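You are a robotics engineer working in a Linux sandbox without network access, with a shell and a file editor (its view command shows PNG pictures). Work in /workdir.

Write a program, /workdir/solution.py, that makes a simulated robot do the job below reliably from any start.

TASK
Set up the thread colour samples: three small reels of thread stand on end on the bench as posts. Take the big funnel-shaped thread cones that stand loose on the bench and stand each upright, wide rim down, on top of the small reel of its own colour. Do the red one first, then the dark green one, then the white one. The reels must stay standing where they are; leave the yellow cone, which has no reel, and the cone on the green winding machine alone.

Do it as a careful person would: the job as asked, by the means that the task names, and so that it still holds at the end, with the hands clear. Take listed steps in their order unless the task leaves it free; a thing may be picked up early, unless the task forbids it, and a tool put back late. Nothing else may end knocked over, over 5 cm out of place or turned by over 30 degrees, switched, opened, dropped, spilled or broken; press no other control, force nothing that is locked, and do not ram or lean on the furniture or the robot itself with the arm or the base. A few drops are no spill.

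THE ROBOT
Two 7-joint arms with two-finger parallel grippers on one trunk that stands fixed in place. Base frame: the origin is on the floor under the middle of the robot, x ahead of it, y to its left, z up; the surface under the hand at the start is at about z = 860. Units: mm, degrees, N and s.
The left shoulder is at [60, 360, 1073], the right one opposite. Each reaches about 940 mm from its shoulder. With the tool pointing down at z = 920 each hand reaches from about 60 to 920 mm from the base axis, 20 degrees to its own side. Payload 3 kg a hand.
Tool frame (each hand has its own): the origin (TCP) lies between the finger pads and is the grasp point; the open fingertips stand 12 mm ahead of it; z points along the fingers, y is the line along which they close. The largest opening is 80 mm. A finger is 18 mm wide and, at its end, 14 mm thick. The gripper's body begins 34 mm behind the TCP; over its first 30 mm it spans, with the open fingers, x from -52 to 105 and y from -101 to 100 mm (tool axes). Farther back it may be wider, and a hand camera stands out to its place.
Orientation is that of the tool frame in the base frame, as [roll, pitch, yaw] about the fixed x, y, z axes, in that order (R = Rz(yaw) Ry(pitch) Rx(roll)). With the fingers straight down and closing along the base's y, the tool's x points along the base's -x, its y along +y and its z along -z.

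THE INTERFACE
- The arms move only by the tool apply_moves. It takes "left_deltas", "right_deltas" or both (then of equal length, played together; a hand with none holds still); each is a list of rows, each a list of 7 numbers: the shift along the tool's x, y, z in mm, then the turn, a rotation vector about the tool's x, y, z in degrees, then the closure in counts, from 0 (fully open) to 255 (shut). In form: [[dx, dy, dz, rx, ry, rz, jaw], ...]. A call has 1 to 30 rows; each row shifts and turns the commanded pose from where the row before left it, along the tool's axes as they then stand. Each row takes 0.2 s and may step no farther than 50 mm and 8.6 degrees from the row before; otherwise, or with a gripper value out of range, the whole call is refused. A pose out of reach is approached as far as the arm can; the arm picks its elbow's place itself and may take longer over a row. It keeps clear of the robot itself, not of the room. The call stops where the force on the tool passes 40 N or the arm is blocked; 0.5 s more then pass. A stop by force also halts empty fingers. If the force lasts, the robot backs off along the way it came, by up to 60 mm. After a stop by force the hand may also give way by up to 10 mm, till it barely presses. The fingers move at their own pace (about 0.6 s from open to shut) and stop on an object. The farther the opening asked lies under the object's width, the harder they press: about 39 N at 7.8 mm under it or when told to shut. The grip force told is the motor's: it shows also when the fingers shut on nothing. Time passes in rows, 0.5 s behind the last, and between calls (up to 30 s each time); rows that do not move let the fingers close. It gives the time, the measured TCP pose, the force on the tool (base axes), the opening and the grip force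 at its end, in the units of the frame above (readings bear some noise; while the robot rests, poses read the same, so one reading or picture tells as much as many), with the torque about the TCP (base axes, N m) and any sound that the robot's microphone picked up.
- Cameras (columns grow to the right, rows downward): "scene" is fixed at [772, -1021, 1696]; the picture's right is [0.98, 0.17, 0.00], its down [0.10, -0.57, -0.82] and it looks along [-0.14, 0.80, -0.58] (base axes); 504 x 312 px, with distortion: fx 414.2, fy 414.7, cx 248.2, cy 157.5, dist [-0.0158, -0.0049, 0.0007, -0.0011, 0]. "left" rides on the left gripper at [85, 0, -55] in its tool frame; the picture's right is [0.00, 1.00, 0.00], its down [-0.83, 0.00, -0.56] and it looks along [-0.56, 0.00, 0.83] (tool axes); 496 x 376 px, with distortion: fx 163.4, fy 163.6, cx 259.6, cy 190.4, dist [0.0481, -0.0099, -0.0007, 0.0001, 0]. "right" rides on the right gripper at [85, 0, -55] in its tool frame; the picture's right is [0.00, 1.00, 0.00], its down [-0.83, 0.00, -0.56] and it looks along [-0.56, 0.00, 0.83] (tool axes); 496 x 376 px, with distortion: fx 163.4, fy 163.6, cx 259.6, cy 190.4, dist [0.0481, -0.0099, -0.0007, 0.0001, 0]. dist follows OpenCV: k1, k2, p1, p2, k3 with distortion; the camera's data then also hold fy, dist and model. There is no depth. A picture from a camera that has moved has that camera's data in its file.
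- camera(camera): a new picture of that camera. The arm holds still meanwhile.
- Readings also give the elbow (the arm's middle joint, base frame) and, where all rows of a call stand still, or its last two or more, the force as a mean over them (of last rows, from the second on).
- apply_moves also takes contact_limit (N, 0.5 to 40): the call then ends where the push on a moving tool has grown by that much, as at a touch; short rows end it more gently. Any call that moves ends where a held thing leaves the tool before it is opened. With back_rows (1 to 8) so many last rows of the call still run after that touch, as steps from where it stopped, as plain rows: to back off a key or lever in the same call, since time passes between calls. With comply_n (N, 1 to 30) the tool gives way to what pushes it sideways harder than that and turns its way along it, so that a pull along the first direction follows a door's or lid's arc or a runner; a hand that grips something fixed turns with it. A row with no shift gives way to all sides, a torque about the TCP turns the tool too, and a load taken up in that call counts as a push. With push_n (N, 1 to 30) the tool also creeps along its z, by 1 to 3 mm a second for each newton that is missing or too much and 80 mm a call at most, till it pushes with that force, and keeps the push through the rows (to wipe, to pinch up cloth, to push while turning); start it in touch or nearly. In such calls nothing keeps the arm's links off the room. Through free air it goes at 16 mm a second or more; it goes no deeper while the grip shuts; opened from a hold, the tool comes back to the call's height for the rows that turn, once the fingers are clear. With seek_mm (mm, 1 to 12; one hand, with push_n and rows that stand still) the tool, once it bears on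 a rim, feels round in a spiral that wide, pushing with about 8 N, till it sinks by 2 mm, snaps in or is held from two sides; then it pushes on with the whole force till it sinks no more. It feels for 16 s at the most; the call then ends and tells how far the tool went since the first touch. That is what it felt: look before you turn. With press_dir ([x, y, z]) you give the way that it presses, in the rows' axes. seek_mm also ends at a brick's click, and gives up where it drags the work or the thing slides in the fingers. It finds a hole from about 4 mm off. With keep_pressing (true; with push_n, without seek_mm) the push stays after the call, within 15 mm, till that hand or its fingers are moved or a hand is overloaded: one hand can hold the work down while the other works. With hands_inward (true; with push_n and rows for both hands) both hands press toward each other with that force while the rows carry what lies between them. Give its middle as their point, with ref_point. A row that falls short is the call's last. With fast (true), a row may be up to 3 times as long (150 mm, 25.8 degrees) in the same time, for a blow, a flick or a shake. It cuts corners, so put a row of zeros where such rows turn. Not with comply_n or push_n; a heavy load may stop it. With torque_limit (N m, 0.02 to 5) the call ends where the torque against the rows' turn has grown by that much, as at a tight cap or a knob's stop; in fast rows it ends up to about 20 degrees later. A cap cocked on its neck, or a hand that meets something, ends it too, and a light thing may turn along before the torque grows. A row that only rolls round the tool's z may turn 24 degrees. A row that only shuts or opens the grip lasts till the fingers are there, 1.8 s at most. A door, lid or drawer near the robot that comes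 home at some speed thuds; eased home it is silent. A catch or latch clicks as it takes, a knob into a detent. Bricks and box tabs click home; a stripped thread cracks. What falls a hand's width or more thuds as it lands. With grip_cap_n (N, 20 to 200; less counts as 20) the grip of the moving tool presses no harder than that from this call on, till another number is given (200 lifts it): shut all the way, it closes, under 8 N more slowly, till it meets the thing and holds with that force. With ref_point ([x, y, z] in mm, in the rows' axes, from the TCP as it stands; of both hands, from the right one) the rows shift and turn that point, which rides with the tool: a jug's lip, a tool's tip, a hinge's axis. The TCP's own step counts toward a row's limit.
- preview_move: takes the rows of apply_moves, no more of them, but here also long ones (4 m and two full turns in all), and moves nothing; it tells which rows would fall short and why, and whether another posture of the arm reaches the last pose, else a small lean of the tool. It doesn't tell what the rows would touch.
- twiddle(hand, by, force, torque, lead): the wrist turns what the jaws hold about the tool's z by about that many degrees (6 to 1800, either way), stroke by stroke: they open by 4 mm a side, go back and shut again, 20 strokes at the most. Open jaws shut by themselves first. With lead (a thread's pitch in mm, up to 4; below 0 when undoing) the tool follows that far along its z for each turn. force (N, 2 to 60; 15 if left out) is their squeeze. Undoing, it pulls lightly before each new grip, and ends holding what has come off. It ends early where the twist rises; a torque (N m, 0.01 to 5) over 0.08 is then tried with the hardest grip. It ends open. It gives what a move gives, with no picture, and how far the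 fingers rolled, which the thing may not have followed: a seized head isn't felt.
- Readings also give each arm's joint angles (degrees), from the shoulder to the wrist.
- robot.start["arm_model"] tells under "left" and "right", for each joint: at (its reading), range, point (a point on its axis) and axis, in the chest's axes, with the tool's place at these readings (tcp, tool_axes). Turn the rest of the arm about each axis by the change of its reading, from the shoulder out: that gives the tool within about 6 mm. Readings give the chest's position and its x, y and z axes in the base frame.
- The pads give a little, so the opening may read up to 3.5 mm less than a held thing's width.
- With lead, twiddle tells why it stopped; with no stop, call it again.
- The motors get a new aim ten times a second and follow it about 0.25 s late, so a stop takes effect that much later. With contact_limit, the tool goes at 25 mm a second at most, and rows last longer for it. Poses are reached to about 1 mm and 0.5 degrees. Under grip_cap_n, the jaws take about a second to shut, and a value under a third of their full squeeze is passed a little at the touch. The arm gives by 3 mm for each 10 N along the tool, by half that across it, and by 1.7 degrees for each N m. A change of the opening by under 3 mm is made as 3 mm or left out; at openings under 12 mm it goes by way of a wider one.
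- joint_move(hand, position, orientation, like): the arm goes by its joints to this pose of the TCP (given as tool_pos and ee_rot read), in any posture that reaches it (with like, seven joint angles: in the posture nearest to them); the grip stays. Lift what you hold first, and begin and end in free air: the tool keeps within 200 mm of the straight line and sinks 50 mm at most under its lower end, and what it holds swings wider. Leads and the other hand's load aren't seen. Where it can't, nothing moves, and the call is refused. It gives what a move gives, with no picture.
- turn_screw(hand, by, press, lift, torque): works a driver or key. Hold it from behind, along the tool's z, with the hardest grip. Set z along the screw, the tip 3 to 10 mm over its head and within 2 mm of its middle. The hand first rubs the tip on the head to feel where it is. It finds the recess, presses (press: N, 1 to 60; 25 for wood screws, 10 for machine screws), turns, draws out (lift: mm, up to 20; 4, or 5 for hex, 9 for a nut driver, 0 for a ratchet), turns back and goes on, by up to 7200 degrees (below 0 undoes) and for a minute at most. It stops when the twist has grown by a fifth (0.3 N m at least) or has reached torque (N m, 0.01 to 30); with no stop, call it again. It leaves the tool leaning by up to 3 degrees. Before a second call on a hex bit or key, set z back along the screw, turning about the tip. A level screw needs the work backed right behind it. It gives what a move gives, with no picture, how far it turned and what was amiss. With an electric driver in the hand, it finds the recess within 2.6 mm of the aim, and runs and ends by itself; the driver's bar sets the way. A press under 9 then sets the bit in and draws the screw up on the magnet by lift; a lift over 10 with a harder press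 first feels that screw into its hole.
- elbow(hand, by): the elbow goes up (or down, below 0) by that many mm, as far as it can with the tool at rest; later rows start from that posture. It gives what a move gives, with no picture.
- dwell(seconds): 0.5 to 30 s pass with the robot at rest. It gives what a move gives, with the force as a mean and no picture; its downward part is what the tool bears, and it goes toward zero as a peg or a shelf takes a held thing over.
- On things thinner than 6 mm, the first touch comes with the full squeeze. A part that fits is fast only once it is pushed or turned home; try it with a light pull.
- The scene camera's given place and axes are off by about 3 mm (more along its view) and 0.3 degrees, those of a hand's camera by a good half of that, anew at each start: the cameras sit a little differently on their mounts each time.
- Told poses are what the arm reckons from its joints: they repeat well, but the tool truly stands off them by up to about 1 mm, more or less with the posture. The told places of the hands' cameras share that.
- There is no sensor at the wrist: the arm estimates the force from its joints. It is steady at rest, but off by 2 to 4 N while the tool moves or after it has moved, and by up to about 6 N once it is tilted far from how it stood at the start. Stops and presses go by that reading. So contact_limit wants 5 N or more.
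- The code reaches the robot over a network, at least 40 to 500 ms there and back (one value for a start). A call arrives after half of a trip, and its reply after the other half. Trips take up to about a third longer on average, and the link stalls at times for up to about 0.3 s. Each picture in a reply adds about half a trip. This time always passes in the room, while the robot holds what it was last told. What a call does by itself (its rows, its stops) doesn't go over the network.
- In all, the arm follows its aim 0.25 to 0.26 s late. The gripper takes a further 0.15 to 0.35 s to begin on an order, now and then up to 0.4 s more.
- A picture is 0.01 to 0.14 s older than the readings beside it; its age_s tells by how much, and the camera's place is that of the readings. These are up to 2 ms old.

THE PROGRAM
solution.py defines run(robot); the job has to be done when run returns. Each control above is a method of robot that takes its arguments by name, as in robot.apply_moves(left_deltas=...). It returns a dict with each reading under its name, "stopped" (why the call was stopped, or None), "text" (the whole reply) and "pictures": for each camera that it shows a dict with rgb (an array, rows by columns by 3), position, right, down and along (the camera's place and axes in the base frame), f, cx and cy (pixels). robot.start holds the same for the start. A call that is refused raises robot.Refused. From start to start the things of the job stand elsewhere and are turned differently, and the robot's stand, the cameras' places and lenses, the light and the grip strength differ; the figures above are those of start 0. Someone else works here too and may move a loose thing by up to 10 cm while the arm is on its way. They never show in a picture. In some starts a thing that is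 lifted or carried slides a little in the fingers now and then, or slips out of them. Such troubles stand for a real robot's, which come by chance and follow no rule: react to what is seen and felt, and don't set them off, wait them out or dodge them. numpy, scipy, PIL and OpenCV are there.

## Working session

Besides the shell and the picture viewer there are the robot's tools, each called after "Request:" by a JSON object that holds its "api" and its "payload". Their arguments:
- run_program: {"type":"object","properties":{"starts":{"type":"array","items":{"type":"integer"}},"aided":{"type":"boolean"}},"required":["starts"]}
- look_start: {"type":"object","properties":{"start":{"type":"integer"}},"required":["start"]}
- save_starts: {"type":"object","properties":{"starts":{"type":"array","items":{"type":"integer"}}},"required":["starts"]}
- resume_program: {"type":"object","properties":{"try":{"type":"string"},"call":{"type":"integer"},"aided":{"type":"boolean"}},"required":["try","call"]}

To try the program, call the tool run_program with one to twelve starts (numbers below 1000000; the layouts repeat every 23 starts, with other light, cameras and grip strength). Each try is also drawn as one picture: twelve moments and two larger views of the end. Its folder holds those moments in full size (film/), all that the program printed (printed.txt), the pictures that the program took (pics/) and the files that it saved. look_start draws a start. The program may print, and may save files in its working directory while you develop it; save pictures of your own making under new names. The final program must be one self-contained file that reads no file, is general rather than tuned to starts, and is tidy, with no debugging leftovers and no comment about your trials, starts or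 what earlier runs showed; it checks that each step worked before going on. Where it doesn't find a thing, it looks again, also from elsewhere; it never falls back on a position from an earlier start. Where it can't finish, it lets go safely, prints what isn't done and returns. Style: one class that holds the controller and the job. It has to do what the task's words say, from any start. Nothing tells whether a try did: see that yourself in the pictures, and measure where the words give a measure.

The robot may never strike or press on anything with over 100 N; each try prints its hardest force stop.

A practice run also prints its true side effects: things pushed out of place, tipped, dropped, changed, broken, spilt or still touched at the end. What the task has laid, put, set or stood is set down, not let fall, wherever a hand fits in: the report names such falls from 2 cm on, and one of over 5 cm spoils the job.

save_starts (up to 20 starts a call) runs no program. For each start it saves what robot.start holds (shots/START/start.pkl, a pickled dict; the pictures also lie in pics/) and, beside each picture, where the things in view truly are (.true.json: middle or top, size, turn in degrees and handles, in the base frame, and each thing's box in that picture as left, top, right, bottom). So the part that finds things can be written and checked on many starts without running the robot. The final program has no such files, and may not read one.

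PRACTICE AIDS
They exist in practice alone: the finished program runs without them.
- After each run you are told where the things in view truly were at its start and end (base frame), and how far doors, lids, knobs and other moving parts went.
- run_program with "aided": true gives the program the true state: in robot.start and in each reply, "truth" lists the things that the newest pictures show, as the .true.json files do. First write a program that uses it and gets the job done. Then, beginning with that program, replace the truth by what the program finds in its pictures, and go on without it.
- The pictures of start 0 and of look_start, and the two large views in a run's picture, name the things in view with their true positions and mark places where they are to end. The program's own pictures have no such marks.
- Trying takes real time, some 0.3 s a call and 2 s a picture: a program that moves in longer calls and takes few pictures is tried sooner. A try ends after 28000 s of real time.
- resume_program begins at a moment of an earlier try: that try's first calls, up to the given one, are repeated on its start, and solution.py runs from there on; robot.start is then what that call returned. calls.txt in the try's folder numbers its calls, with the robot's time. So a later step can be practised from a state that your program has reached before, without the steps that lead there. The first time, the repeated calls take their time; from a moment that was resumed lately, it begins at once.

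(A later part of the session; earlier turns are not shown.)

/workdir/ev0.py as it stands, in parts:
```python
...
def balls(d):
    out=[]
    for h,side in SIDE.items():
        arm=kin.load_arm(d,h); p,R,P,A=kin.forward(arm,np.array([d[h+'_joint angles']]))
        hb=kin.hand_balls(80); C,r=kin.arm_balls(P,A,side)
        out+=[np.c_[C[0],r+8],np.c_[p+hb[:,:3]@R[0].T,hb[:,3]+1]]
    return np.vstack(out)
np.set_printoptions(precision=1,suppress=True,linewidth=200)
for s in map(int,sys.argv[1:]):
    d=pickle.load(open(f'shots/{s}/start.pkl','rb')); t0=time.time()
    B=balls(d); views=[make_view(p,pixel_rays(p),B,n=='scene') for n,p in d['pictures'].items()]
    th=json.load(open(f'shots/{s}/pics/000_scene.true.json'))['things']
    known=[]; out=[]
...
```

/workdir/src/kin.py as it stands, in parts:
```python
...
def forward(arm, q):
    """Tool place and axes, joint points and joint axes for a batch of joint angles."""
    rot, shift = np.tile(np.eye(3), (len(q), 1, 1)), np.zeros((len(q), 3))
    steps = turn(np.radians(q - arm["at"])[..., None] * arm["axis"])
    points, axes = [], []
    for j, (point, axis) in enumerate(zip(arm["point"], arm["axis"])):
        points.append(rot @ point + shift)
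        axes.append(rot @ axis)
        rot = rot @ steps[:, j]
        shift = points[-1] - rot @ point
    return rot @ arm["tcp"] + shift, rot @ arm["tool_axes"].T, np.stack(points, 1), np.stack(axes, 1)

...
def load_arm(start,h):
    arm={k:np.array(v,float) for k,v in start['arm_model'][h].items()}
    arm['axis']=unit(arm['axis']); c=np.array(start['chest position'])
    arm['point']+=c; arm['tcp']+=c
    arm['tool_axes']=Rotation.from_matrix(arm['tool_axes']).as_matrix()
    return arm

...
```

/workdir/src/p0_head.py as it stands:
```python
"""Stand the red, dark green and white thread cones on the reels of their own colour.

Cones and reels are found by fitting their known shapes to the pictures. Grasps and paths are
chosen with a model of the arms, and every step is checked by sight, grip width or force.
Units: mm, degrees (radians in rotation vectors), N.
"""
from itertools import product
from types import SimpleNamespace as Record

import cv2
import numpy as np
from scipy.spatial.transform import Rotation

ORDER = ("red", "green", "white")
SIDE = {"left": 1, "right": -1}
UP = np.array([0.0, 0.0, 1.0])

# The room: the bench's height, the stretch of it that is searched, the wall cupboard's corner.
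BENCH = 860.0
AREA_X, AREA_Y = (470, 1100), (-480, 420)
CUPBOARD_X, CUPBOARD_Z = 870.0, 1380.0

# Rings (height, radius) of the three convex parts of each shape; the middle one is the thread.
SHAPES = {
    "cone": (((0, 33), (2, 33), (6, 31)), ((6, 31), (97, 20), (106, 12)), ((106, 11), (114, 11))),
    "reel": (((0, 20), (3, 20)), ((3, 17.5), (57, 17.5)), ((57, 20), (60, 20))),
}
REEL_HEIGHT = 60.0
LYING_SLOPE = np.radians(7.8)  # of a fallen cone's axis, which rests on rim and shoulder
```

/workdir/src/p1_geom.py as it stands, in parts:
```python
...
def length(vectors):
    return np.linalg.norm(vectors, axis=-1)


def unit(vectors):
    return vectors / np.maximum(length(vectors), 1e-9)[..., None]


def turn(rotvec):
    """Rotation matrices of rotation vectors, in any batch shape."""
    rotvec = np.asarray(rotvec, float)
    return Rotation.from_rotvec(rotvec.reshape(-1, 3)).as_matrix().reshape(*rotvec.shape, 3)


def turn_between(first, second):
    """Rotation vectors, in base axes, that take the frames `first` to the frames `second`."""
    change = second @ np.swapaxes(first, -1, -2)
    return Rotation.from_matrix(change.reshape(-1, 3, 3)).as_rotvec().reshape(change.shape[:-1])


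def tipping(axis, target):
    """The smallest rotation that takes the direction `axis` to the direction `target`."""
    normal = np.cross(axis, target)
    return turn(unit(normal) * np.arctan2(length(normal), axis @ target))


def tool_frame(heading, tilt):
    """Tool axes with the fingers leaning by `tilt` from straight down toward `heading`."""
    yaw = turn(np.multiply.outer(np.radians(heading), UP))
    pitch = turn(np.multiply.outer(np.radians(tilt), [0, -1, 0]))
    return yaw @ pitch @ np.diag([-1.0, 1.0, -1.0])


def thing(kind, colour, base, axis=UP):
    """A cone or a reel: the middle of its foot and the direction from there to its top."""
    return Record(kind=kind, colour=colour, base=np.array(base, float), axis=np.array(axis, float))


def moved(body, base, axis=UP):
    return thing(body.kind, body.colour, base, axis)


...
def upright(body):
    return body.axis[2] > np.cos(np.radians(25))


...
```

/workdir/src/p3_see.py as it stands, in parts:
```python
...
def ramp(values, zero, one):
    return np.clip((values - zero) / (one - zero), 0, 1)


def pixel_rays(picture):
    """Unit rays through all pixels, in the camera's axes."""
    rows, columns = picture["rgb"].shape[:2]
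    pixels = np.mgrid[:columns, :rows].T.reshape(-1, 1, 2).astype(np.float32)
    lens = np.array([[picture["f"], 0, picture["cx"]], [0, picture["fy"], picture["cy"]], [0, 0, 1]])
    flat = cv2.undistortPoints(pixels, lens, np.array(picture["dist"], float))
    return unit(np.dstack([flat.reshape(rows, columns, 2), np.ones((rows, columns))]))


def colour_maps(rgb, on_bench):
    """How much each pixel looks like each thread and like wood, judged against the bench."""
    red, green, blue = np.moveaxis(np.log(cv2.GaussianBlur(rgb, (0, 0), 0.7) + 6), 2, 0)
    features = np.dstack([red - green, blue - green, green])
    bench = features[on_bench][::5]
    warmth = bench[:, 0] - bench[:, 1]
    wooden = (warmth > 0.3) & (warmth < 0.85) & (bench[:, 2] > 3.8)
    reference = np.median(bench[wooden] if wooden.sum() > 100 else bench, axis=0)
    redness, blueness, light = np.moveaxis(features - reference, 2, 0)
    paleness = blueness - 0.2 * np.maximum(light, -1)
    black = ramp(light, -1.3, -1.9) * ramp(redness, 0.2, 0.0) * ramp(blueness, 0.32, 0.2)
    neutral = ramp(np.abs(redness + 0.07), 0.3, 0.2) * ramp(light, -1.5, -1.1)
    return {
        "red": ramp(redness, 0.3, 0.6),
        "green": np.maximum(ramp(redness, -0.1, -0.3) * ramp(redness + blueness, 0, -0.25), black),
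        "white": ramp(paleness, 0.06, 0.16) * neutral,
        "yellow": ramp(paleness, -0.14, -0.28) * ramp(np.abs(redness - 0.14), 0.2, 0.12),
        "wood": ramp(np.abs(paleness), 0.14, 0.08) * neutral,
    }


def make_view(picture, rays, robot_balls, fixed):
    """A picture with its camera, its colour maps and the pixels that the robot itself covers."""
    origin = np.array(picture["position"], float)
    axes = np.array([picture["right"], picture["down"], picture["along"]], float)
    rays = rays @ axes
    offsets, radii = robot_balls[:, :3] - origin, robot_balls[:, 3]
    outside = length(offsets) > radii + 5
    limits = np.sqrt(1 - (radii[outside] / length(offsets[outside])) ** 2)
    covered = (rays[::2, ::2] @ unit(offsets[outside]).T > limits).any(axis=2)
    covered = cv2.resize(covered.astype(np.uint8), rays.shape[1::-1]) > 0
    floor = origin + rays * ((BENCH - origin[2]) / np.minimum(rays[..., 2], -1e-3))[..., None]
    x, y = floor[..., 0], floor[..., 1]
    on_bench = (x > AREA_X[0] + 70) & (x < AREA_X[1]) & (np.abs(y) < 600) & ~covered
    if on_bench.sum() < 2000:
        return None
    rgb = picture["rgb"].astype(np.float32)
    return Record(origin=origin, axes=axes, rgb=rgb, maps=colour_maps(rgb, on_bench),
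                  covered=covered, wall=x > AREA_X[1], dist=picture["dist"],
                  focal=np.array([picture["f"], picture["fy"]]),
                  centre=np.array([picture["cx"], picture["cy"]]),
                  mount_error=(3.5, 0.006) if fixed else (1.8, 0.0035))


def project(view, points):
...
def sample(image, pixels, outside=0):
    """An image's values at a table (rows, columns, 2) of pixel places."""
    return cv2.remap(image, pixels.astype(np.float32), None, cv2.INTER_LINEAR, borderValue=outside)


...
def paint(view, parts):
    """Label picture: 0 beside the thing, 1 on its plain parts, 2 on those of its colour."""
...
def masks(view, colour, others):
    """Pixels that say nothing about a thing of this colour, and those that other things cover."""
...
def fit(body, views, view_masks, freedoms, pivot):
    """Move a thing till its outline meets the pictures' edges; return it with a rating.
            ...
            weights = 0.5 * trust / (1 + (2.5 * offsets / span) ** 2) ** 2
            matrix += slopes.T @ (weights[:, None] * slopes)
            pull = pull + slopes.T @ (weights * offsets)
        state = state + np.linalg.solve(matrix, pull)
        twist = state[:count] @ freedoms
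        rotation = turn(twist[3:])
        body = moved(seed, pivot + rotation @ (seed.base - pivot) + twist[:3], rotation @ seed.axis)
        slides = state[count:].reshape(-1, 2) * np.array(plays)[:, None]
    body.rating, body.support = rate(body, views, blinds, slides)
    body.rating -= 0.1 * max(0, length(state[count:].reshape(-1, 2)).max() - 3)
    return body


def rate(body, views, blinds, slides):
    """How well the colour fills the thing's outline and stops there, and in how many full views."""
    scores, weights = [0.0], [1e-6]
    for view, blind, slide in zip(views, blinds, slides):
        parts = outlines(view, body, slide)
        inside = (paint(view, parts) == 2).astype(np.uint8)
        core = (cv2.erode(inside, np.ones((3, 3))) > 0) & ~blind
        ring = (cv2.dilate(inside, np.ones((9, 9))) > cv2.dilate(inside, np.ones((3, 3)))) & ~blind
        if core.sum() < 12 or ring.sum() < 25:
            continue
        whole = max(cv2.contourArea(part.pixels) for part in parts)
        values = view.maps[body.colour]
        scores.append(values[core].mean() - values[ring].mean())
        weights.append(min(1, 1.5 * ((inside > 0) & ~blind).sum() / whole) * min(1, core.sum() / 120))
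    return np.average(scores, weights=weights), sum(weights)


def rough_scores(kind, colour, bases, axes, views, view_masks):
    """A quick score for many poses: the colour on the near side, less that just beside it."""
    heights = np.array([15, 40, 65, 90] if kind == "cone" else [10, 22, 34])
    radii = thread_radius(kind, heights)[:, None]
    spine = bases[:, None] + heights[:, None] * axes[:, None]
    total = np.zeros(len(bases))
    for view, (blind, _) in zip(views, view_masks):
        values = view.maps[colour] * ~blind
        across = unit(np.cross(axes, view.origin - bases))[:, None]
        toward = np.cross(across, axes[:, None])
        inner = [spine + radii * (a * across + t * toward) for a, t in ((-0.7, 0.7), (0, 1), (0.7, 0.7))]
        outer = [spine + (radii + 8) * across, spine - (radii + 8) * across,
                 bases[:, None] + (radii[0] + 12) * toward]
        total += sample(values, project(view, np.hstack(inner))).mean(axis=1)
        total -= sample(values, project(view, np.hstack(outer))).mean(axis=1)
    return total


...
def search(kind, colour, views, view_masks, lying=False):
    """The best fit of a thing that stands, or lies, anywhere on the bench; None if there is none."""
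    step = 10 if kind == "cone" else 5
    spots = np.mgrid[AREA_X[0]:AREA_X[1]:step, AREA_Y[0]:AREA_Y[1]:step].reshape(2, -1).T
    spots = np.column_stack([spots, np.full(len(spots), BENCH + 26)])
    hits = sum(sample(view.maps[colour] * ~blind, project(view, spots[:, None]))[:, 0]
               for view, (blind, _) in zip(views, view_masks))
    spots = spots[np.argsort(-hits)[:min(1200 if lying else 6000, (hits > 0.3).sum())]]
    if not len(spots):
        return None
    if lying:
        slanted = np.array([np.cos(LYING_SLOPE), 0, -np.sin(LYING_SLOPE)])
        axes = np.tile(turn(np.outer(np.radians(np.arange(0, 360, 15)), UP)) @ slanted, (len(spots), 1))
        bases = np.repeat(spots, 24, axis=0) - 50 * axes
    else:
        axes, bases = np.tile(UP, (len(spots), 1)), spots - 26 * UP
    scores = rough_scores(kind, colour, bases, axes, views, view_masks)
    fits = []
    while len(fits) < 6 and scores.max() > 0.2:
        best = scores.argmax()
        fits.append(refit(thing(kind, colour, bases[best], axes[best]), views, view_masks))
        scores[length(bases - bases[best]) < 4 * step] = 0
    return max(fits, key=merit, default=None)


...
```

View /workdir/v/z.png

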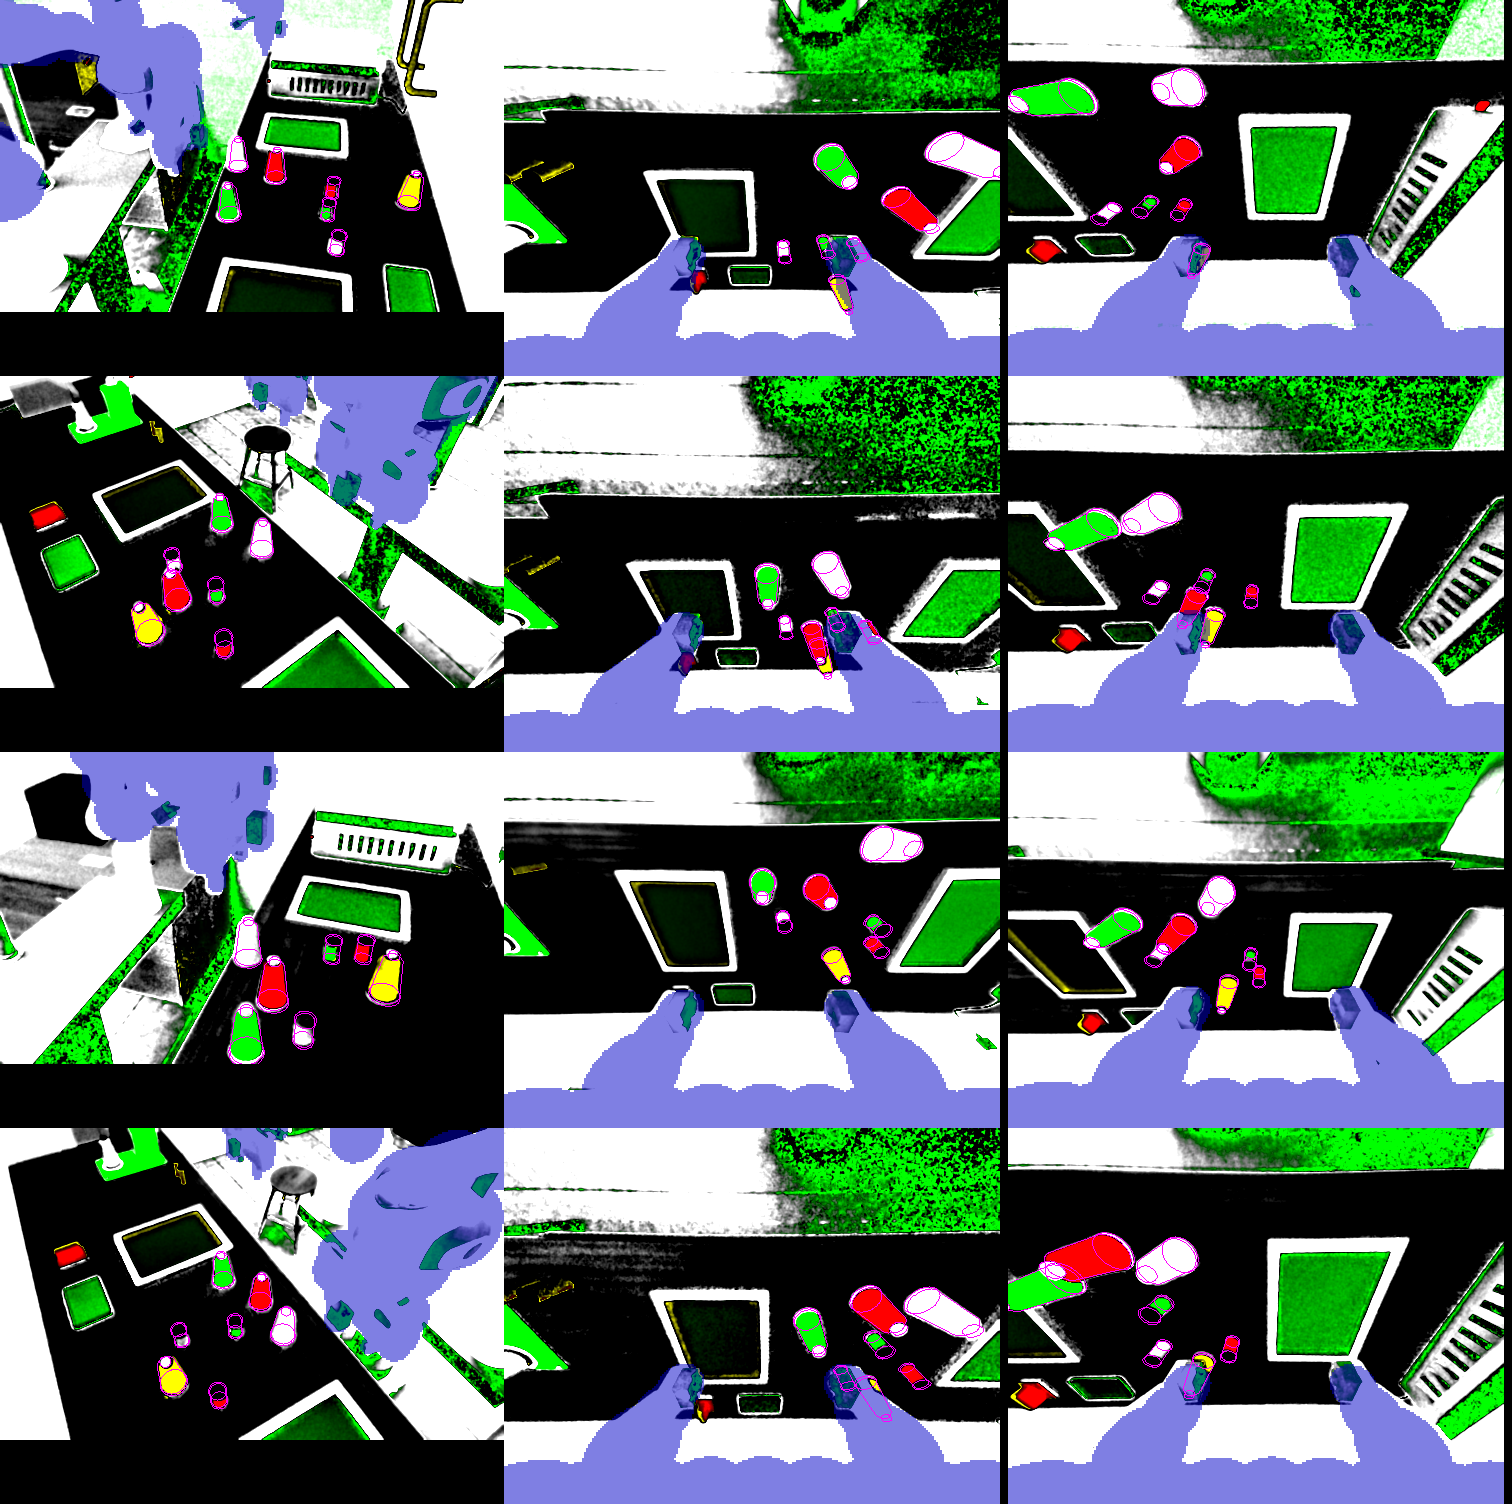

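```bash
cd /workdir; python3 - <<'E'
s=open('src/p3_see.py').read()
a=s.index('    black = ramp'); b=s.index('        "white": ramp')
s=s[:a]+'''    neutral = ramp(np.abs(redness + 0.07), 0.3, 0.2) * ramp(light, -1.4, -1.0)
    return {
        "red": ramp(redness, 0.3, 0.6),
        "green": ramp(-2 * redness - 0.5 * light, 0.5, 0.9) * ramp(blueness + 0.08 * light, 0.14, 0.04),
'''+s[b:]
s=s.replace('''"white": ramp(paleness, 0.06, 0.16) * neutral,''','''"white": ramp(paleness, 0.06, 0.16) * ramp(paleness, 0.45, 0.35) * neutral,''')
s=s.replace("    body.rating, body.support = rate(","    body.slides = slides\n    body.rating, body.support = rate(")
open('src/p3_see.py','w').write(s)
E
cat > ev1.py <<'E'
import sys,pickle,json,time
src=open('ev0.py').read(); exec(src[:src.index('for s in map')])
R={n:[] for n in ('scene','left','right')}
for s in range(40):
    d=pickle.load(open(f'shots/{s}/start.pkl','rb'))
    B=balls(d); th=json.load(open(f'shots/{s}/pics/000_scene.true.json'))['things']
    T=[thing(('cone','reel')[i%2],ORDER[i//2],[*th[i]['centre'][:2],860]) for i in range(6)]
    for n,p in d['pictures'].items():
        v=make_view(p,pixel_rays(p),B,n=='scene'); sl=[]
        for t in T[:4]:
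            b=fit(t,[v],[masks(v,t.colour,[o for o in T if o is not t])],[(1e-3,0,0,0,0,0)],t.base)
            if b.support>0.6: sl.append(b.slides[0])
        if sl: R[n].append(np.mean(sl,0))
np.set_printoptions(precision=2)
for n in R: print(n,np.mean(R[n],0),np.std(R[n],0))
E
python3 ev1.py; python3 ev0.py 0 2 3 5 7 9 18 24 30 36; python3 -c "
import cv2,numpy as np
cv2.imwrite('v/z.png',np.vstack([cv2.imread(f'v/e{s}.png') for s in (7,9,18)]))"
```

```text
scene [-0.14 -0.35] [1.24 1.22]
left [-0.62  0.04] [0.65 0.5 ]
right [-0.36 -0.22] [0.57 0.49]
 0 cr    0,  -2 0.99/3.0 | cg    0,  -0 0.99/3.0 | cy 1088,  -5 0.97/1.6 | cw    0,  -2 0.92/3.0 | rr    1,  -0 0.92/1.7 | rg    1,  -2 0.89/2.8 | rw   -1,   1 0.99/2.9 0.8s
 2 cr    1,  -2 0.99/3.0 | cg   -2,  -2 1.00/3.0 | cy 1012,  12 0.94/2.6 | cw   -2,  -1 0.95/3.0 | rr   -1,  -0 0.94/1.4 | rg    1,  -1 0.88/1.8 | rw   -1,  -3 0.97/2.5 0.8s
 3 cr   -1,  -2 0.99/3.0 | cg   -1,  -3 1.00/3.0 | cy  855,  47 0.98/3.0 | cw   -1,  -2 0.95/3.0 | rr   -0,  -3 0.96/2.7 | rg    1,  -2 0.86/2.5 | rw   -2,  -2 0.93/1.4 0.9s
 5 cr   -2,   1 1.00/3.0 | cg   -1,   1 1.00/3.0 | cy  925,  51 0.85/1.6 | cw   -2,  -0 0.94/3.0 | rr   -0,   1 0.98/2.3 | rg   -0,  -0 0.91/2.4 | rw   -1,  -1 0.88/1.6 0.8s
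 7 cr    0,  -4 0.93/3.0 | cg    1,  -4 0.98/3.0 | cy  889,  97 0.92/2.6 | cw    0,  -5 0.91/3.0 | rr    2,  -3 0.97/1.9 | rg    3,  -3 0.81/1.9 | rw    2,  -4 0.93/2.5 0.9s
 9 cr    0,  -3 1.00/3.0 | cg   -1,  -4 1.00/3.0 | cy 1015,  -1 0.91/1.8 | cw   -2,  -3 0.94/3.0 | rr    6,  -2 0.95/1.9 | rg    0,  -1 0.92/2.7 | rw   39, 296 0.63/2.9 0.9s
18 cr    1,   2 0.96/3.0 | cg   -2,  -2 1.00/3.0 | cy 1099,  57 0.43/2.0 | cw   -2,  -0 0.92/3.0 | rr    0,   0 0.98/2.2 | rg    3,   2 0.74/0.9 | rw   -0,  -0 0.96/2.8 0.8s
24 cr   -3,  -4 0.96/3.0 | cg   -3,  -3 1.00/3.0 | cy  960, -32 0.93/1.6 | cw   -1,  -4 0.93/3.0 | rr   -1,  -3 0.94/2.6 | rg   -5,  -4 0.78/1.8 | rw   -5,  -3 0.95/2.9 0.8s
30 cr   -1,  -3 0.97/3.0 | cg   -1,  -4 0.99/3.0 | cy  885,  96 0.97/3.0 | cw   -1,  -4 0.89/3.0 | rr    0,  -3 0.93/1.2 | rg    0,  -4 0.88/2.5 | rw   -1,  -4 0.95/2.5 0.9s
36 cr   -1,  -1 1.00/3.0 | cg   -0,  -1 0.99/3.0 | cy  960,   8 0.97/2.0 | cw   -3,  -1 0.87/3.0 | rr   -1,  -0 0.96/2.6 | rg    1,  -0 0.89/2.5 | rw   -0,   0 0.92/2.4 0.8s
```

View /workdir/v/z.png

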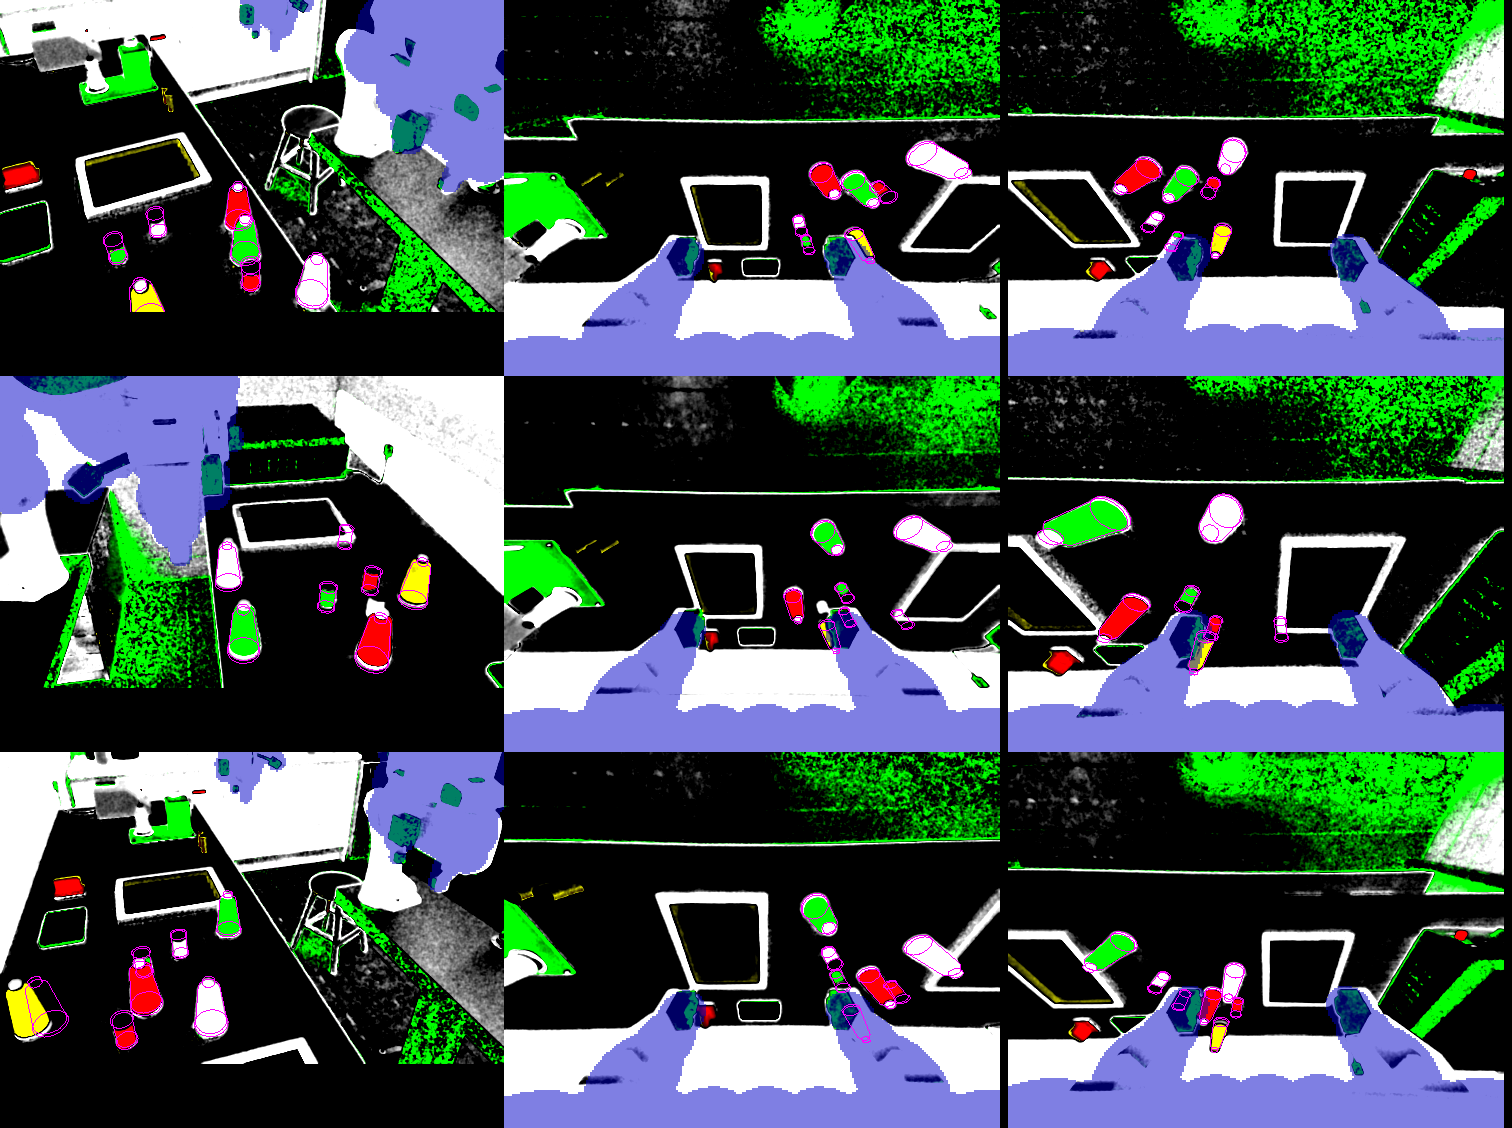

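```bash
cd /workdir; python3 - <<'E'
s=open('src/p3_see.py').read()
s=s.replace('''    flat = cv2.undistortPoints(pixels, lens''','''    flat = cv2.undistortPoints(pixels + 0.5, lens''')
s=s.replace('''centre=np.array([picture["cx"], picture["cy"]]),''','''centre=np.array([picture["cx"], picture["cy"]]) - 0.5,''')
s=s.replace("(x < AREA_X[1]) & (np.abs(y) < 600)","(x < WALL_X) & (np.abs(y) < 600)").replace("wall=x > AREA_X[1]","wall=x > WALL_X")
s=s.replace('''        inside = (paint(view, parts) == 2).astype(np.uint8)
''','''        labels = paint(view, parts)
        inside = (labels == 2).astype(np.uint8)
''')
s=s.replace('''        scores.append(values[core].mean() - values[ring].mean())
''','''        scores.append(values[core].mean() - values[ring].mean())
        flange = (cv2.erode((labels == 1).astype(np.uint8), np.ones((5, 5))) > 0) & ~blind
        if body.kind == "reel" and flange.sum() > 8:
            scores[-1] -= 0.4 * (1 - view.maps["wood"][flange].mean())
''')
s=s.replace('''        total += sample(values, project(view, np.hstack(inner))).mean(axis=1)
        total -= sample(values, project(view, np.hstack(outer))).mean(axis=1)
''','''        beside = sample(values, project(view, np.hstack(outer)))
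        total += sample(values, project(view, np.hstack(inner))).mean(axis=1)
        total -= 0.7 * (beside.mean(axis=1) + beside.max(axis=1) / 2)
''')
s=s.replace("while len(fits) < 6 and","while len(fits) < 10 and")
s=s.replace("    body.slides = slides\n","")
open('src/p3_see.py','w').write(s)
s=open('src/p0_head.py').read()
s=s.replace('''# The room: the bench's height, the stretch of it that is searched, the wall cupboard's corner.
BENCH = 860.0
AREA_X, AREA_Y = (470, 1100), (-480, 420)
''','''# The room: the bench's height, the stretch of it that is searched, the wall and its cupboard.
BENCH = 860.0
AREA_X, AREA_Y = (470, 1160), (-480, 420)
WALL_X = 1120.0
''')
s=s.replace("from itertools import product\n","")
s=s.replace("from scipy.spatial.transform import Rotation","from scipy.spatial.distance import cdist\nfrom scipy.spatial.transform import Rotation")
s+='''# Grasps: the lean of the fingers against the cone's axis, and their headings round that axis.
TILTS = np.array([0, 12, 20, 27, 33, 39, 45, 50, 55, 60])
HEADINGS = np.array([0] + [sign * angle for angle in (6, 12, 20, 30, 40, 52, 65, 80, 95, 110, 130, 150, 170)
                           for sign in (1, -1)])
GRIP_HEIGHT = 88.0
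HOVER = 58.0  # of the open hand over its grasp, so that the fingertips clear the cone's top
OPEN, SHUT = 0, 255

# Poses of the left hand (place, heading, tilt); those of the right hand are their mirror images.
PARK = ((560, 400, 1200), -45, 15)
LOOKOUTS = (((600, 165, 1170), -15, 10), ((730, 170, 1150), -25, 5), ((540, 190, 1130), -40, 15),
            ((700, 300, 1170), -70, 15), ((640, 330, 1220), 0, 0))

'''
open('src/p0_head.py','w').write(s)
E
cat > src/p2_arm.py <<'E'

# --------------------------------------------------------------------------------- arm model

def load_arm(start, hand):
    """An arm's joints in the base frame."""
    model = {name: np.array(values, float) for name, values in start["arm_model"][hand].items()}
    chest, axes = np.array(start["chest position"]), np.array(start["chest axes"])
    return Record(side=SIDE[hand], at=model["at"], low=model["range"][:, 0], high=model["range"][:, 1],
                  points=chest + model["point"] @ axes, axes=unit(model["axis"] @ axes),
                  tcp=chest + model["tcp"] @ axes,
                  frame=Rotation.from_matrix((model["tool_axes"] @ axes).T).as_matrix())


def forward(arm, angles):
    """Tool places and frames, joint points and joint axes for a batch of joint angles."""
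    rotation, shift = np.tile(np.eye(3), (len(angles), 1, 1)), np.zeros((len(angles), 3))
    steps = turn(np.radians(angles - arm.at)[..., None] * arm.axes)
    points, axes = [], []
    for joint, (point, axis) in enumerate(zip(arm.points, arm.axes)):
        points.append(rotation @ point + shift)
        axes.append(rotation @ axis)
        rotation = rotation @ steps[:, joint]
        shift = points[-1] - rotation @ point
    return rotation @ arm.tcp + shift, rotation @ arm.frame, np.stack(points, 1), np.stack(axes, 1)


def follow(arm, angles, places, frames, rounds):
    """Joint angles that reach the poses with the least joint motion, as the arm itself does."""
    for _ in range(rounds):
        tcp, frame, points, axes = forward(arm, angles)
        error = np.hstack([(places - tcp) / 300, turn_between(frame, frames)])
        slopes = np.concatenate([np.cross(axes, tcp[:, None] - points) / 300, axes], 2)
        gram = np.swapaxes(slopes, 1, 2) @ slopes + 1e-3 * np.eye(6)
        step = np.degrees(slopes @ np.linalg.solve(gram, error[..., None]))[..., 0]
        angles = angles + step / np.maximum(1, np.abs(step).max(axis=1, keepdims=True) / 20)
    return angles


def postures(arm, places, frames):
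    """Elbow-up joint angles for poses, with the hand rolled the way that its last joint allows."""
    def wrapped(roll):
        centre = (arm.low[6] + arm.high[6]) / 2
        return (roll - centre + 180) % 360 - 180 + centre

    reach = places - arm.points[0]
    angles = np.tile([0.0, 25, 0, 85, 0, 50, 0], (len(places), 1))
    angles[:, 0] = np.degrees(np.arctan2(reach[:, 1], reach[:, 0])) * arm.axes[0, 2]
    _, frame, _, axes = forward(arm, angles)
    angles[:, 6] = np.degrees((turn_between(frame, frames) * axes[:, 6]).sum(axis=1))
    angles = follow(arm, angles, places, frames, 16)
    angles[:, 6] = wrapped(angles[:, 6])
    return angles


def hand_balls(opening):
    """Balls (x, y, z, radius) that make up the fingers, the gripper, its camera and the wrist."""
    balls = [(0, side * (opening / 2 + y), z, radius) for side in (-1, 1)
             for y, z, radius in ((7, 3, 11), (9, -11, 12), (13, -25, 15))]
    balls += [(0, y, -53, 22) for y in range(-80, 81, 20)] + [(0, y, -78, 33) for y in range(-70, 71, 35)]
    balls += [(-41, 0, -48, 19), (-41, 0, -68, 19), (97, 0, -67, 20), (75, 0, -76, 12), (55, 0, -85, 12)]
    balls += [(0, -62, -120, 36), (0, 62, -120, 36), (0, 0, -130, 48), (0, 0, -180, 52), (0, 0, -240, 55)]
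    return np.array(balls, float)


def cone_balls(cone):
    angles = np.arange(8) * np.pi / 4
    rim = np.column_stack([23 * np.cos(angles), 23 * np.sin(angles), np.full((8, 2), 10.0)])
    balls = np.vstack([rim, [(0, 0, 30, 30), (0, 0, 60, 26), (0, 0, 92, 22)]])
    return np.column_stack([cone.base + balls[:, :3] @ tipping(UP, cone.axis).T, balls[:, 3]])


def robot_balls(arm, angles, tool_balls):
    """Balls for the whole arm and what rides with its tool, for a batch of joint angles."""
    tcp, frame, points, axes = forward(arm, angles)
    shoulder, elbow, wrist = points[:, 0], points[:, 3], points[:, 5]
    back, inward = -axes[:, 4] * arm.side * -1, -arm.side * axes[:, 3]
    bulge = -arm.side * axes[:, 5]
    links = [(wrist + behind * back + aside * bulge, radius) for behind, aside, radius in
             ((0, 0, 56), (0, 75, 52), (70, 85, 42), (140, 65, 42), (200, 25, 52), (260, 0, 60), (330, 0, 62))]
    links += [((wrist + points[:, 6]) / 2, 55), (elbow + 50 * inward, 65), (elbow - 50 * inward, 65)]
    links += [(shoulder + share * (points[:, 2] - shoulder), 80) for share in (0, 0.3, 0.6, 0.85)]
    centres = np.concatenate([tcp[:, None] + tool_balls[:, :3] @ np.swapaxes(frame, 1, 2),
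                              np.stack([centre for centre, _ in links], 1)], 1)
    radii = np.r_[tool_balls[:, 3], [radius for _, radius in links]]
    return np.dstack([centres, np.broadcast_to(radii, centres.shape[:2])])


def corner_gap(first, second):
    """Distance from a convex corner, given the distances beyond each of its two faces."""
    return np.where(np.minimum(first, second) > 0, np.hypot(first, second), np.maximum(first, second))


def gaps(balls, body):
    """Free distance from each ball to a thing; an upright thing counts as reaching to the bench."""
    offsets = balls[..., :3] - body.base
    height = offsets @ body.axis
    top, radii = (114, (33, 18)) if body.kind == "cone" else (REEL_HEIGHT, (20, 20))
    aside = length(offsets - height[..., None] * body.axis) - np.interp(height, (0, top), radii)
    beyond = height - top if upright(body) else np.maximum(height - top, -height)
    return corner_gap(aside, beyond) - balls[..., 3]


def clearance(balls, things, other_arm):
    """The least free distance of each set of balls. The bench's, well known, counts threefold."""
    x, z, radius = balls[..., 0], balls[..., 2], balls[..., 3]
    free = np.minimum(3 * (z - radius - BENCH), corner_gap(CUPBOARD_X - x, CUPBOARD_Z - z) - radius)
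    for body in things:
        free = np.minimum(free, gaps(balls, body))
    if len(other_arm):
        apart = (cdist(balls[..., :3].reshape(-1, 3), other_arm[:, :3]) - other_arm[:, 3]).min(axis=1)
        free = np.minimum(free, apart.reshape(free.shape) - radius - 25)
    return free.min(axis=-1)


def strain(arm, angles, places, frames):
    """How awkward each posture is; infinite where it misses its pose or leaves a joint's range."""
    tcp, frame, _, _ = forward(arm, angles)
    spare = np.minimum(angles - arm.low, arm.high - angles).min(axis=1)
    cost = (np.maximum(0, 52 - angles[:, 3]) / 10) ** 2 + (np.maximum(0, 20 - spare) / 8) ** 2
    cost += (angles[:, 4] / 70) ** 2 + (angles[:, 2] / 70) ** 2
    good = (length(tcp - places) < 2) & (length(turn_between(frame, frames)) < 0.02)
    return np.where(good & (spare > 4) & (angles[:, 3] > 31), cost, np.inf)


def crowding(free):
    return np.where(free > 6, (np.maximum(0, 36 - free) / 9) ** 2, np.inf)

E
python3 - <<'E'
import re
s=open('/workdir/src/p2_arm.py').read()
s=s.replace('''    back, inward = -axes[:, 4] * arm.side * -1, -arm.side * axes[:, 3]
    bulge = -arm.side * axes[:, 5]
    links = [(wrist + behind * back + aside * bulge, radius)''','''    back, inward = arm.side * axes[:, 4], -arm.side * axes[:, 5]
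    links = [(wrist + behind * back + aside * inward, radius)''')
s=s.replace("(elbow + 50 * inward, 65), (elbow - 50 * inward, 65)]","(elbow + 50 * axes[:, 3], 65), (elbow - 50 * axes[:, 3], 65)]")
open('/workdir/src/p2_arm.py','w').write(s)
E
cat > fe0.py <<'E'
import sys,pickle,json,time
for f in ('p0_head','p1_geom','p2_arm','p3_see'): exec(open(f'src/{f}.py').read())
np.set_printoptions(precision=1,suppress=True,linewidth=200)
def table(arm,cone,things):
    r=cone.base-arm.points[0]; h0=np.degrees(np.arctan2(r[1],r[0]))
    T,H=np.meshgrid(TILTS,HEADINGS+h0,indexing='ij')
    frames=tool_frame(H.ravel(),T.ravel()); places=np.tile(cone.base+GRIP_HEIGHT*UP,(len(frames),1))
    q=postures(arm,places,frames); free=clearance(robot_balls(arm,q,hand_balls(80)),things,[])
    q2=follow(arm,q,places+HOVER*UP,frames,6)
    cost=(np.maximum(strain(arm,q,places,frames),strain(arm,q2,places+HOVER*UP,frames))+crowding(free)).reshape(T.shape)
    j=cost.argmin(1); i=np.arange(len(TILTS))
    return cost[i,j],HEADINGS[j],free.reshape(T.shape)[i,j],q.reshape(*T.shape,7)[i,j]
for s in range(23):
    d=pickle.load(open(f'shots/{s}/start.pkl','rb')); arms={h:load_arm(d,h) for h in SIDE}
    th=json.load(open(f'shots/{s}/pics/000_scene.true.json'))['things']
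    T=[thing(('cone','reel')[i%2],ORDER[i//2],[*th[i]['centre'][:2],860]) for i in range(6)]
    B=np.vstack([robot_balls(arms[h],np.array([d[h+'_joint angles']]),hand_balls(80))[0] for h in SIDE])
    views=[make_view(p,pixel_rays(p),B,n=='scene') for n,p in d['pictures'].items()]
    y=search('cone','yellow',views,[masks(v,'yellow',T) for v in views]); T.append(y)
    out=[];t0=time.time()
    for k in range(3):
        cone,reel=T[2*k],T[2*k+1]; goal=moved(cone,reel.base+60*UP); rest=[t for t in T if t is not cone]
        best=(np.inf,'none')
        for h in SIDE:
            a=table(arms[h],cone,rest); b=table(arms[h],goal,rest); c=a[0]+b[0]+((TILTS-20)/25)**2; i=c.argmin()
            if c[i]<best[0]: best=(c[i],f'{h[0]} t{TILTS[i]} h{a[1][i]},{b[1][i]} f{a[2][i]:.0f},{b[2][i]:.0f} q4 {a[3][i][3]:.0f},{b[3][i][3]:.0f}')
        out.append(f'{best[0]:4.1f} {best[1]:36s}'); T[2*k]=goal
    print(f'{s:2d}',' | '.join(out),y.base[:2],f'{time.time()-t0:.1f}s')
E
python3 fe0.py; python3 ev0.py $(seq 0 39) | awk '{print $1,$(NF-5),$(NF-4),$(NF-3),$(NF-2),$(NF-1)}' | tr '\n' ';'
```

```text
 0  0.3 l t33 h-130,0 f80,79 q4 60,59        |  0.0 r t20 h0,20 f136,41 q4 141,65        |  0.0 r t20 h0,20 f223,37 q4 118,65        [1093.3    0.1] 0.4s
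 1  0.0 l t20 h0,0 f51,78 q4 85,65           |  0.0 r t20 h0,0 f149,51 q4 129,59         |  0.0 r t20 h0,0 f221,62 q4 124,81         [966.6 -27.1] 0.4s
 2  inf none                                 |  0.1 l t27 h0,6 f50,38 q4 75,67           |  0.1 r t27 h0,0 f136,38 q4 118,63         [1013.2   13.4] 0.4s
 3  0.0 l t20 h170,0 f38,71 q4 58,88         |  0.1 r t20 h0,12 f82,34 q4 133,63         |  0.0 r t20 h0,0 f137,78 q4 121,107        [856.9  48.1] 0.4s
 4  0.0 l t20 h0,0 f49,58 q4 102,104         |  0.3 r t33 h0,0 f188,79 q4 154,60         |  0.0 r t20 h0,0 f85,78 q4 114,96          [963.  36.] 0.4s
 5  0.0 l t20 h-170,0 f41,76 q4 60,68        |  0.0 r t20 h0,0 f121,65 q4 121,89         |  0.1 r t27 h-6,0 f39,40 q4 110,56         [926.4  51.9] 0.4s
 6  0.0 l t20 h0,0 f69,67 q4 114,63          |  0.0 r t20 h0,0 f73,78 q4 100,95          |  1.4 r t39 h-30,52 f30,44 q4 51,66        [1052.9   46.4] 0.4s
 7  0.0 r t20 h0,0 f40,43 q4 122,86          |  1.1 r t39 h30,0 f36,59 q4 111,53         |  0.0 r t20 h-20,0 f36,54 q4 94,79         [889.9  98.8] 0.4s
 8  0.1 l t27 h0,0 f54,79 q4 142,59          |  0.1 r t27 h0,0 f50,57 q4 57,85           |  0.1 r t27 h0,0 f125,77 q4 129,67         [993.8 101.6] 0.4s
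 9  inf none                                 |  0.0 r t20 h0,0 f130,73 q4 130,64         |  8.4 r t39 h0,-20 f141,11 q4 113,52       [1012.5   -1.2] 0.4s
10  0.5 r t33 h20,20 f40,35 q4 111,58        |  0.0 r t20 h0,0 f73,78 q4 141,121         |  0.0 r t20 h0,0 f51,59 q4 110,84          [868.2  -4.3] 0.4s
11  0.0 l t20 h0,0 f45,45 q4 110,115         |  0.0 r t20 h0,12 f66,39 q4 126,111        |  0.2 r t27 h-30,0 f37,68 q4 113,95        [884.7  50.3] 0.4s
12  0.1 l t27 h170,0 f43,76 q4 79,68         |  0.0 l t20 h0,0 f147,78 q4 109,81         |  5.1 r t20 h0,-20 f106,16 q4 102,58       [961.9  78.9] 0.4s
13  0.0 l t20 h0,0 f59,65 q4 113,111         |  0.0 l t20 h0,0 f41,78 q4 78,80           |  0.1 r t20 h0,80 f92,37 q4 116,62         [961.8   7.7] 0.4s
14  0.0 l t20 h0,0 f61,54 q4 99,90           |  0.0 r t20 h0,0 f156,78 q4 117,113        |  7.8 l t39 h-20,6 f13,38 q4 119,52        [962.2 120.2] 0.4s
15  0.0 r t20 h-30,0 f42,78 q4 89,58         |  0.0 l t20 h0,6 f129,37 q4 71,101         |  0.2 r t27 h-80,0 f35,79 q4 72,59         [1017.7   51.6] 0.4s
16  1.2 l t39 h40,0 f30,66 q4 85,55          |  0.0 r t20 h0,0 f40,78 q4 132,118         |  0.0 r t20 h0,150 f74,40 q4 76,64         [981.5 101.1] 0.4s
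17  0.3 l t33 h0,0 f42,79 q4 101,57          |  0.0 r t20 h0,0 f131,78 q4 130,70         |  3.5 r t39 h0,52 f177,21 q4 115,56        [1020.1    1.4] 0.4s
18  7.5 l t45 h20,-6 f22,24 q4 52,42         |  0.9 r t39 h0,0 f124,59 q4 129,51         |  0.4 l t33 h0,6 f112,34 q4 100,55         [1134.8   53.3] 0.4s
19  0.0 l t20 h0,0 f49,78 q4 90,60           |  0.1 r t27 h0,0 f108,66 q4 128,56         |  0.0 r t20 h0,0 f172,55 q4 113,80         [1008.6  118.6] 0.4s
20  0.0 l t20 h-20,0 f40,44 q4 100,99        |  0.1 r t27 h0,0 f223,79 q4 141,60         |  2.7 r t45 h0,40 f47,27 q4 105,50         [1115.2   47.3] 0.4s
21  0.0 r t20 h-12,0 f38,44 q4 99,118        |  0.0 r t20 h0,0 f64,73 q4 144,125         |  0.2 r t12 h95,0 f36,78 q4 95,58          [852.8   0.3] 0.4s
22  0.1 l t27 h0,0 f140,57 q4 138,59         |  0.3 r t33 h0,0 f214,51 q4 152,57         |  0.0 r t20 h-20,0 f37,73 q4 59,82         [1073.2  102.2] 0.4s
0 | rw 0, 2 0.98/2.9;1 | rw 3, 1 0.98/2.4;2 | rw 0, -0 0.96/2.6;3 | rw -1, -1 0.93/1.3;4 | rw 1, 1 0.93/2.4;5 | rw -1, 1 0.89/1.6;6 | rw -1, -2 0.84/2.2;7 | rw 3, -2 0.92/2.5;8 | rw -0, 1 0.94/2.0;9 | rw -1, -1 0.88/1.3;10 | rw -0, -5 0.94/1.9;11 | rw 2, -2 0.94/2.5;12 | rw 1, -2 0.92/2.2;13 | rw 1, 1 0.96/2.1;14 | rw 1, 0 0.93/2.1;15 | rw 0, -1 0.95/2.5;16 | rw 2, -1 0.89/2.7;17 | rw -1, 1 0.99/2.4;18 | rw 0, 3 0.96/2.9;19 | rw -3, 1 0.92/2.9;20 | rw 0, -3 0.96/1.9;21 | rw 2, -0 0.96/2.6;22 | rw 1, -1 0.95/2.9;23 | rw 1, -0 0.97/2.9;24 | rw -3, -2 0.95/2.8;25 | rw 0, 1 0.95/1.8;26 | rw 1, -3 0.94/2.0;27 | rw 2, -1 0.97/2.9;28 | rw -1, -2 0.99/2.7;29 | rw 2, -5 0.97/2.7;30 | rw -0, -1 0.94/2.6;31 | rw -3, 1 0.94/2.0;32 | rw 0, 1 0.80/1.8;33 | rw 1, -0 0.97/2.1;34 | rw -1, -3 0.95/2.8;35 | rw 1, 3 0.98/1.8;36 | rw 1, 2 0.92/2.4;37 | rw 1, 3 0.87/1.8;38 | rw 2, 1 0.95/2.7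;39 | rw -2, 0 0.90/2.5;
```

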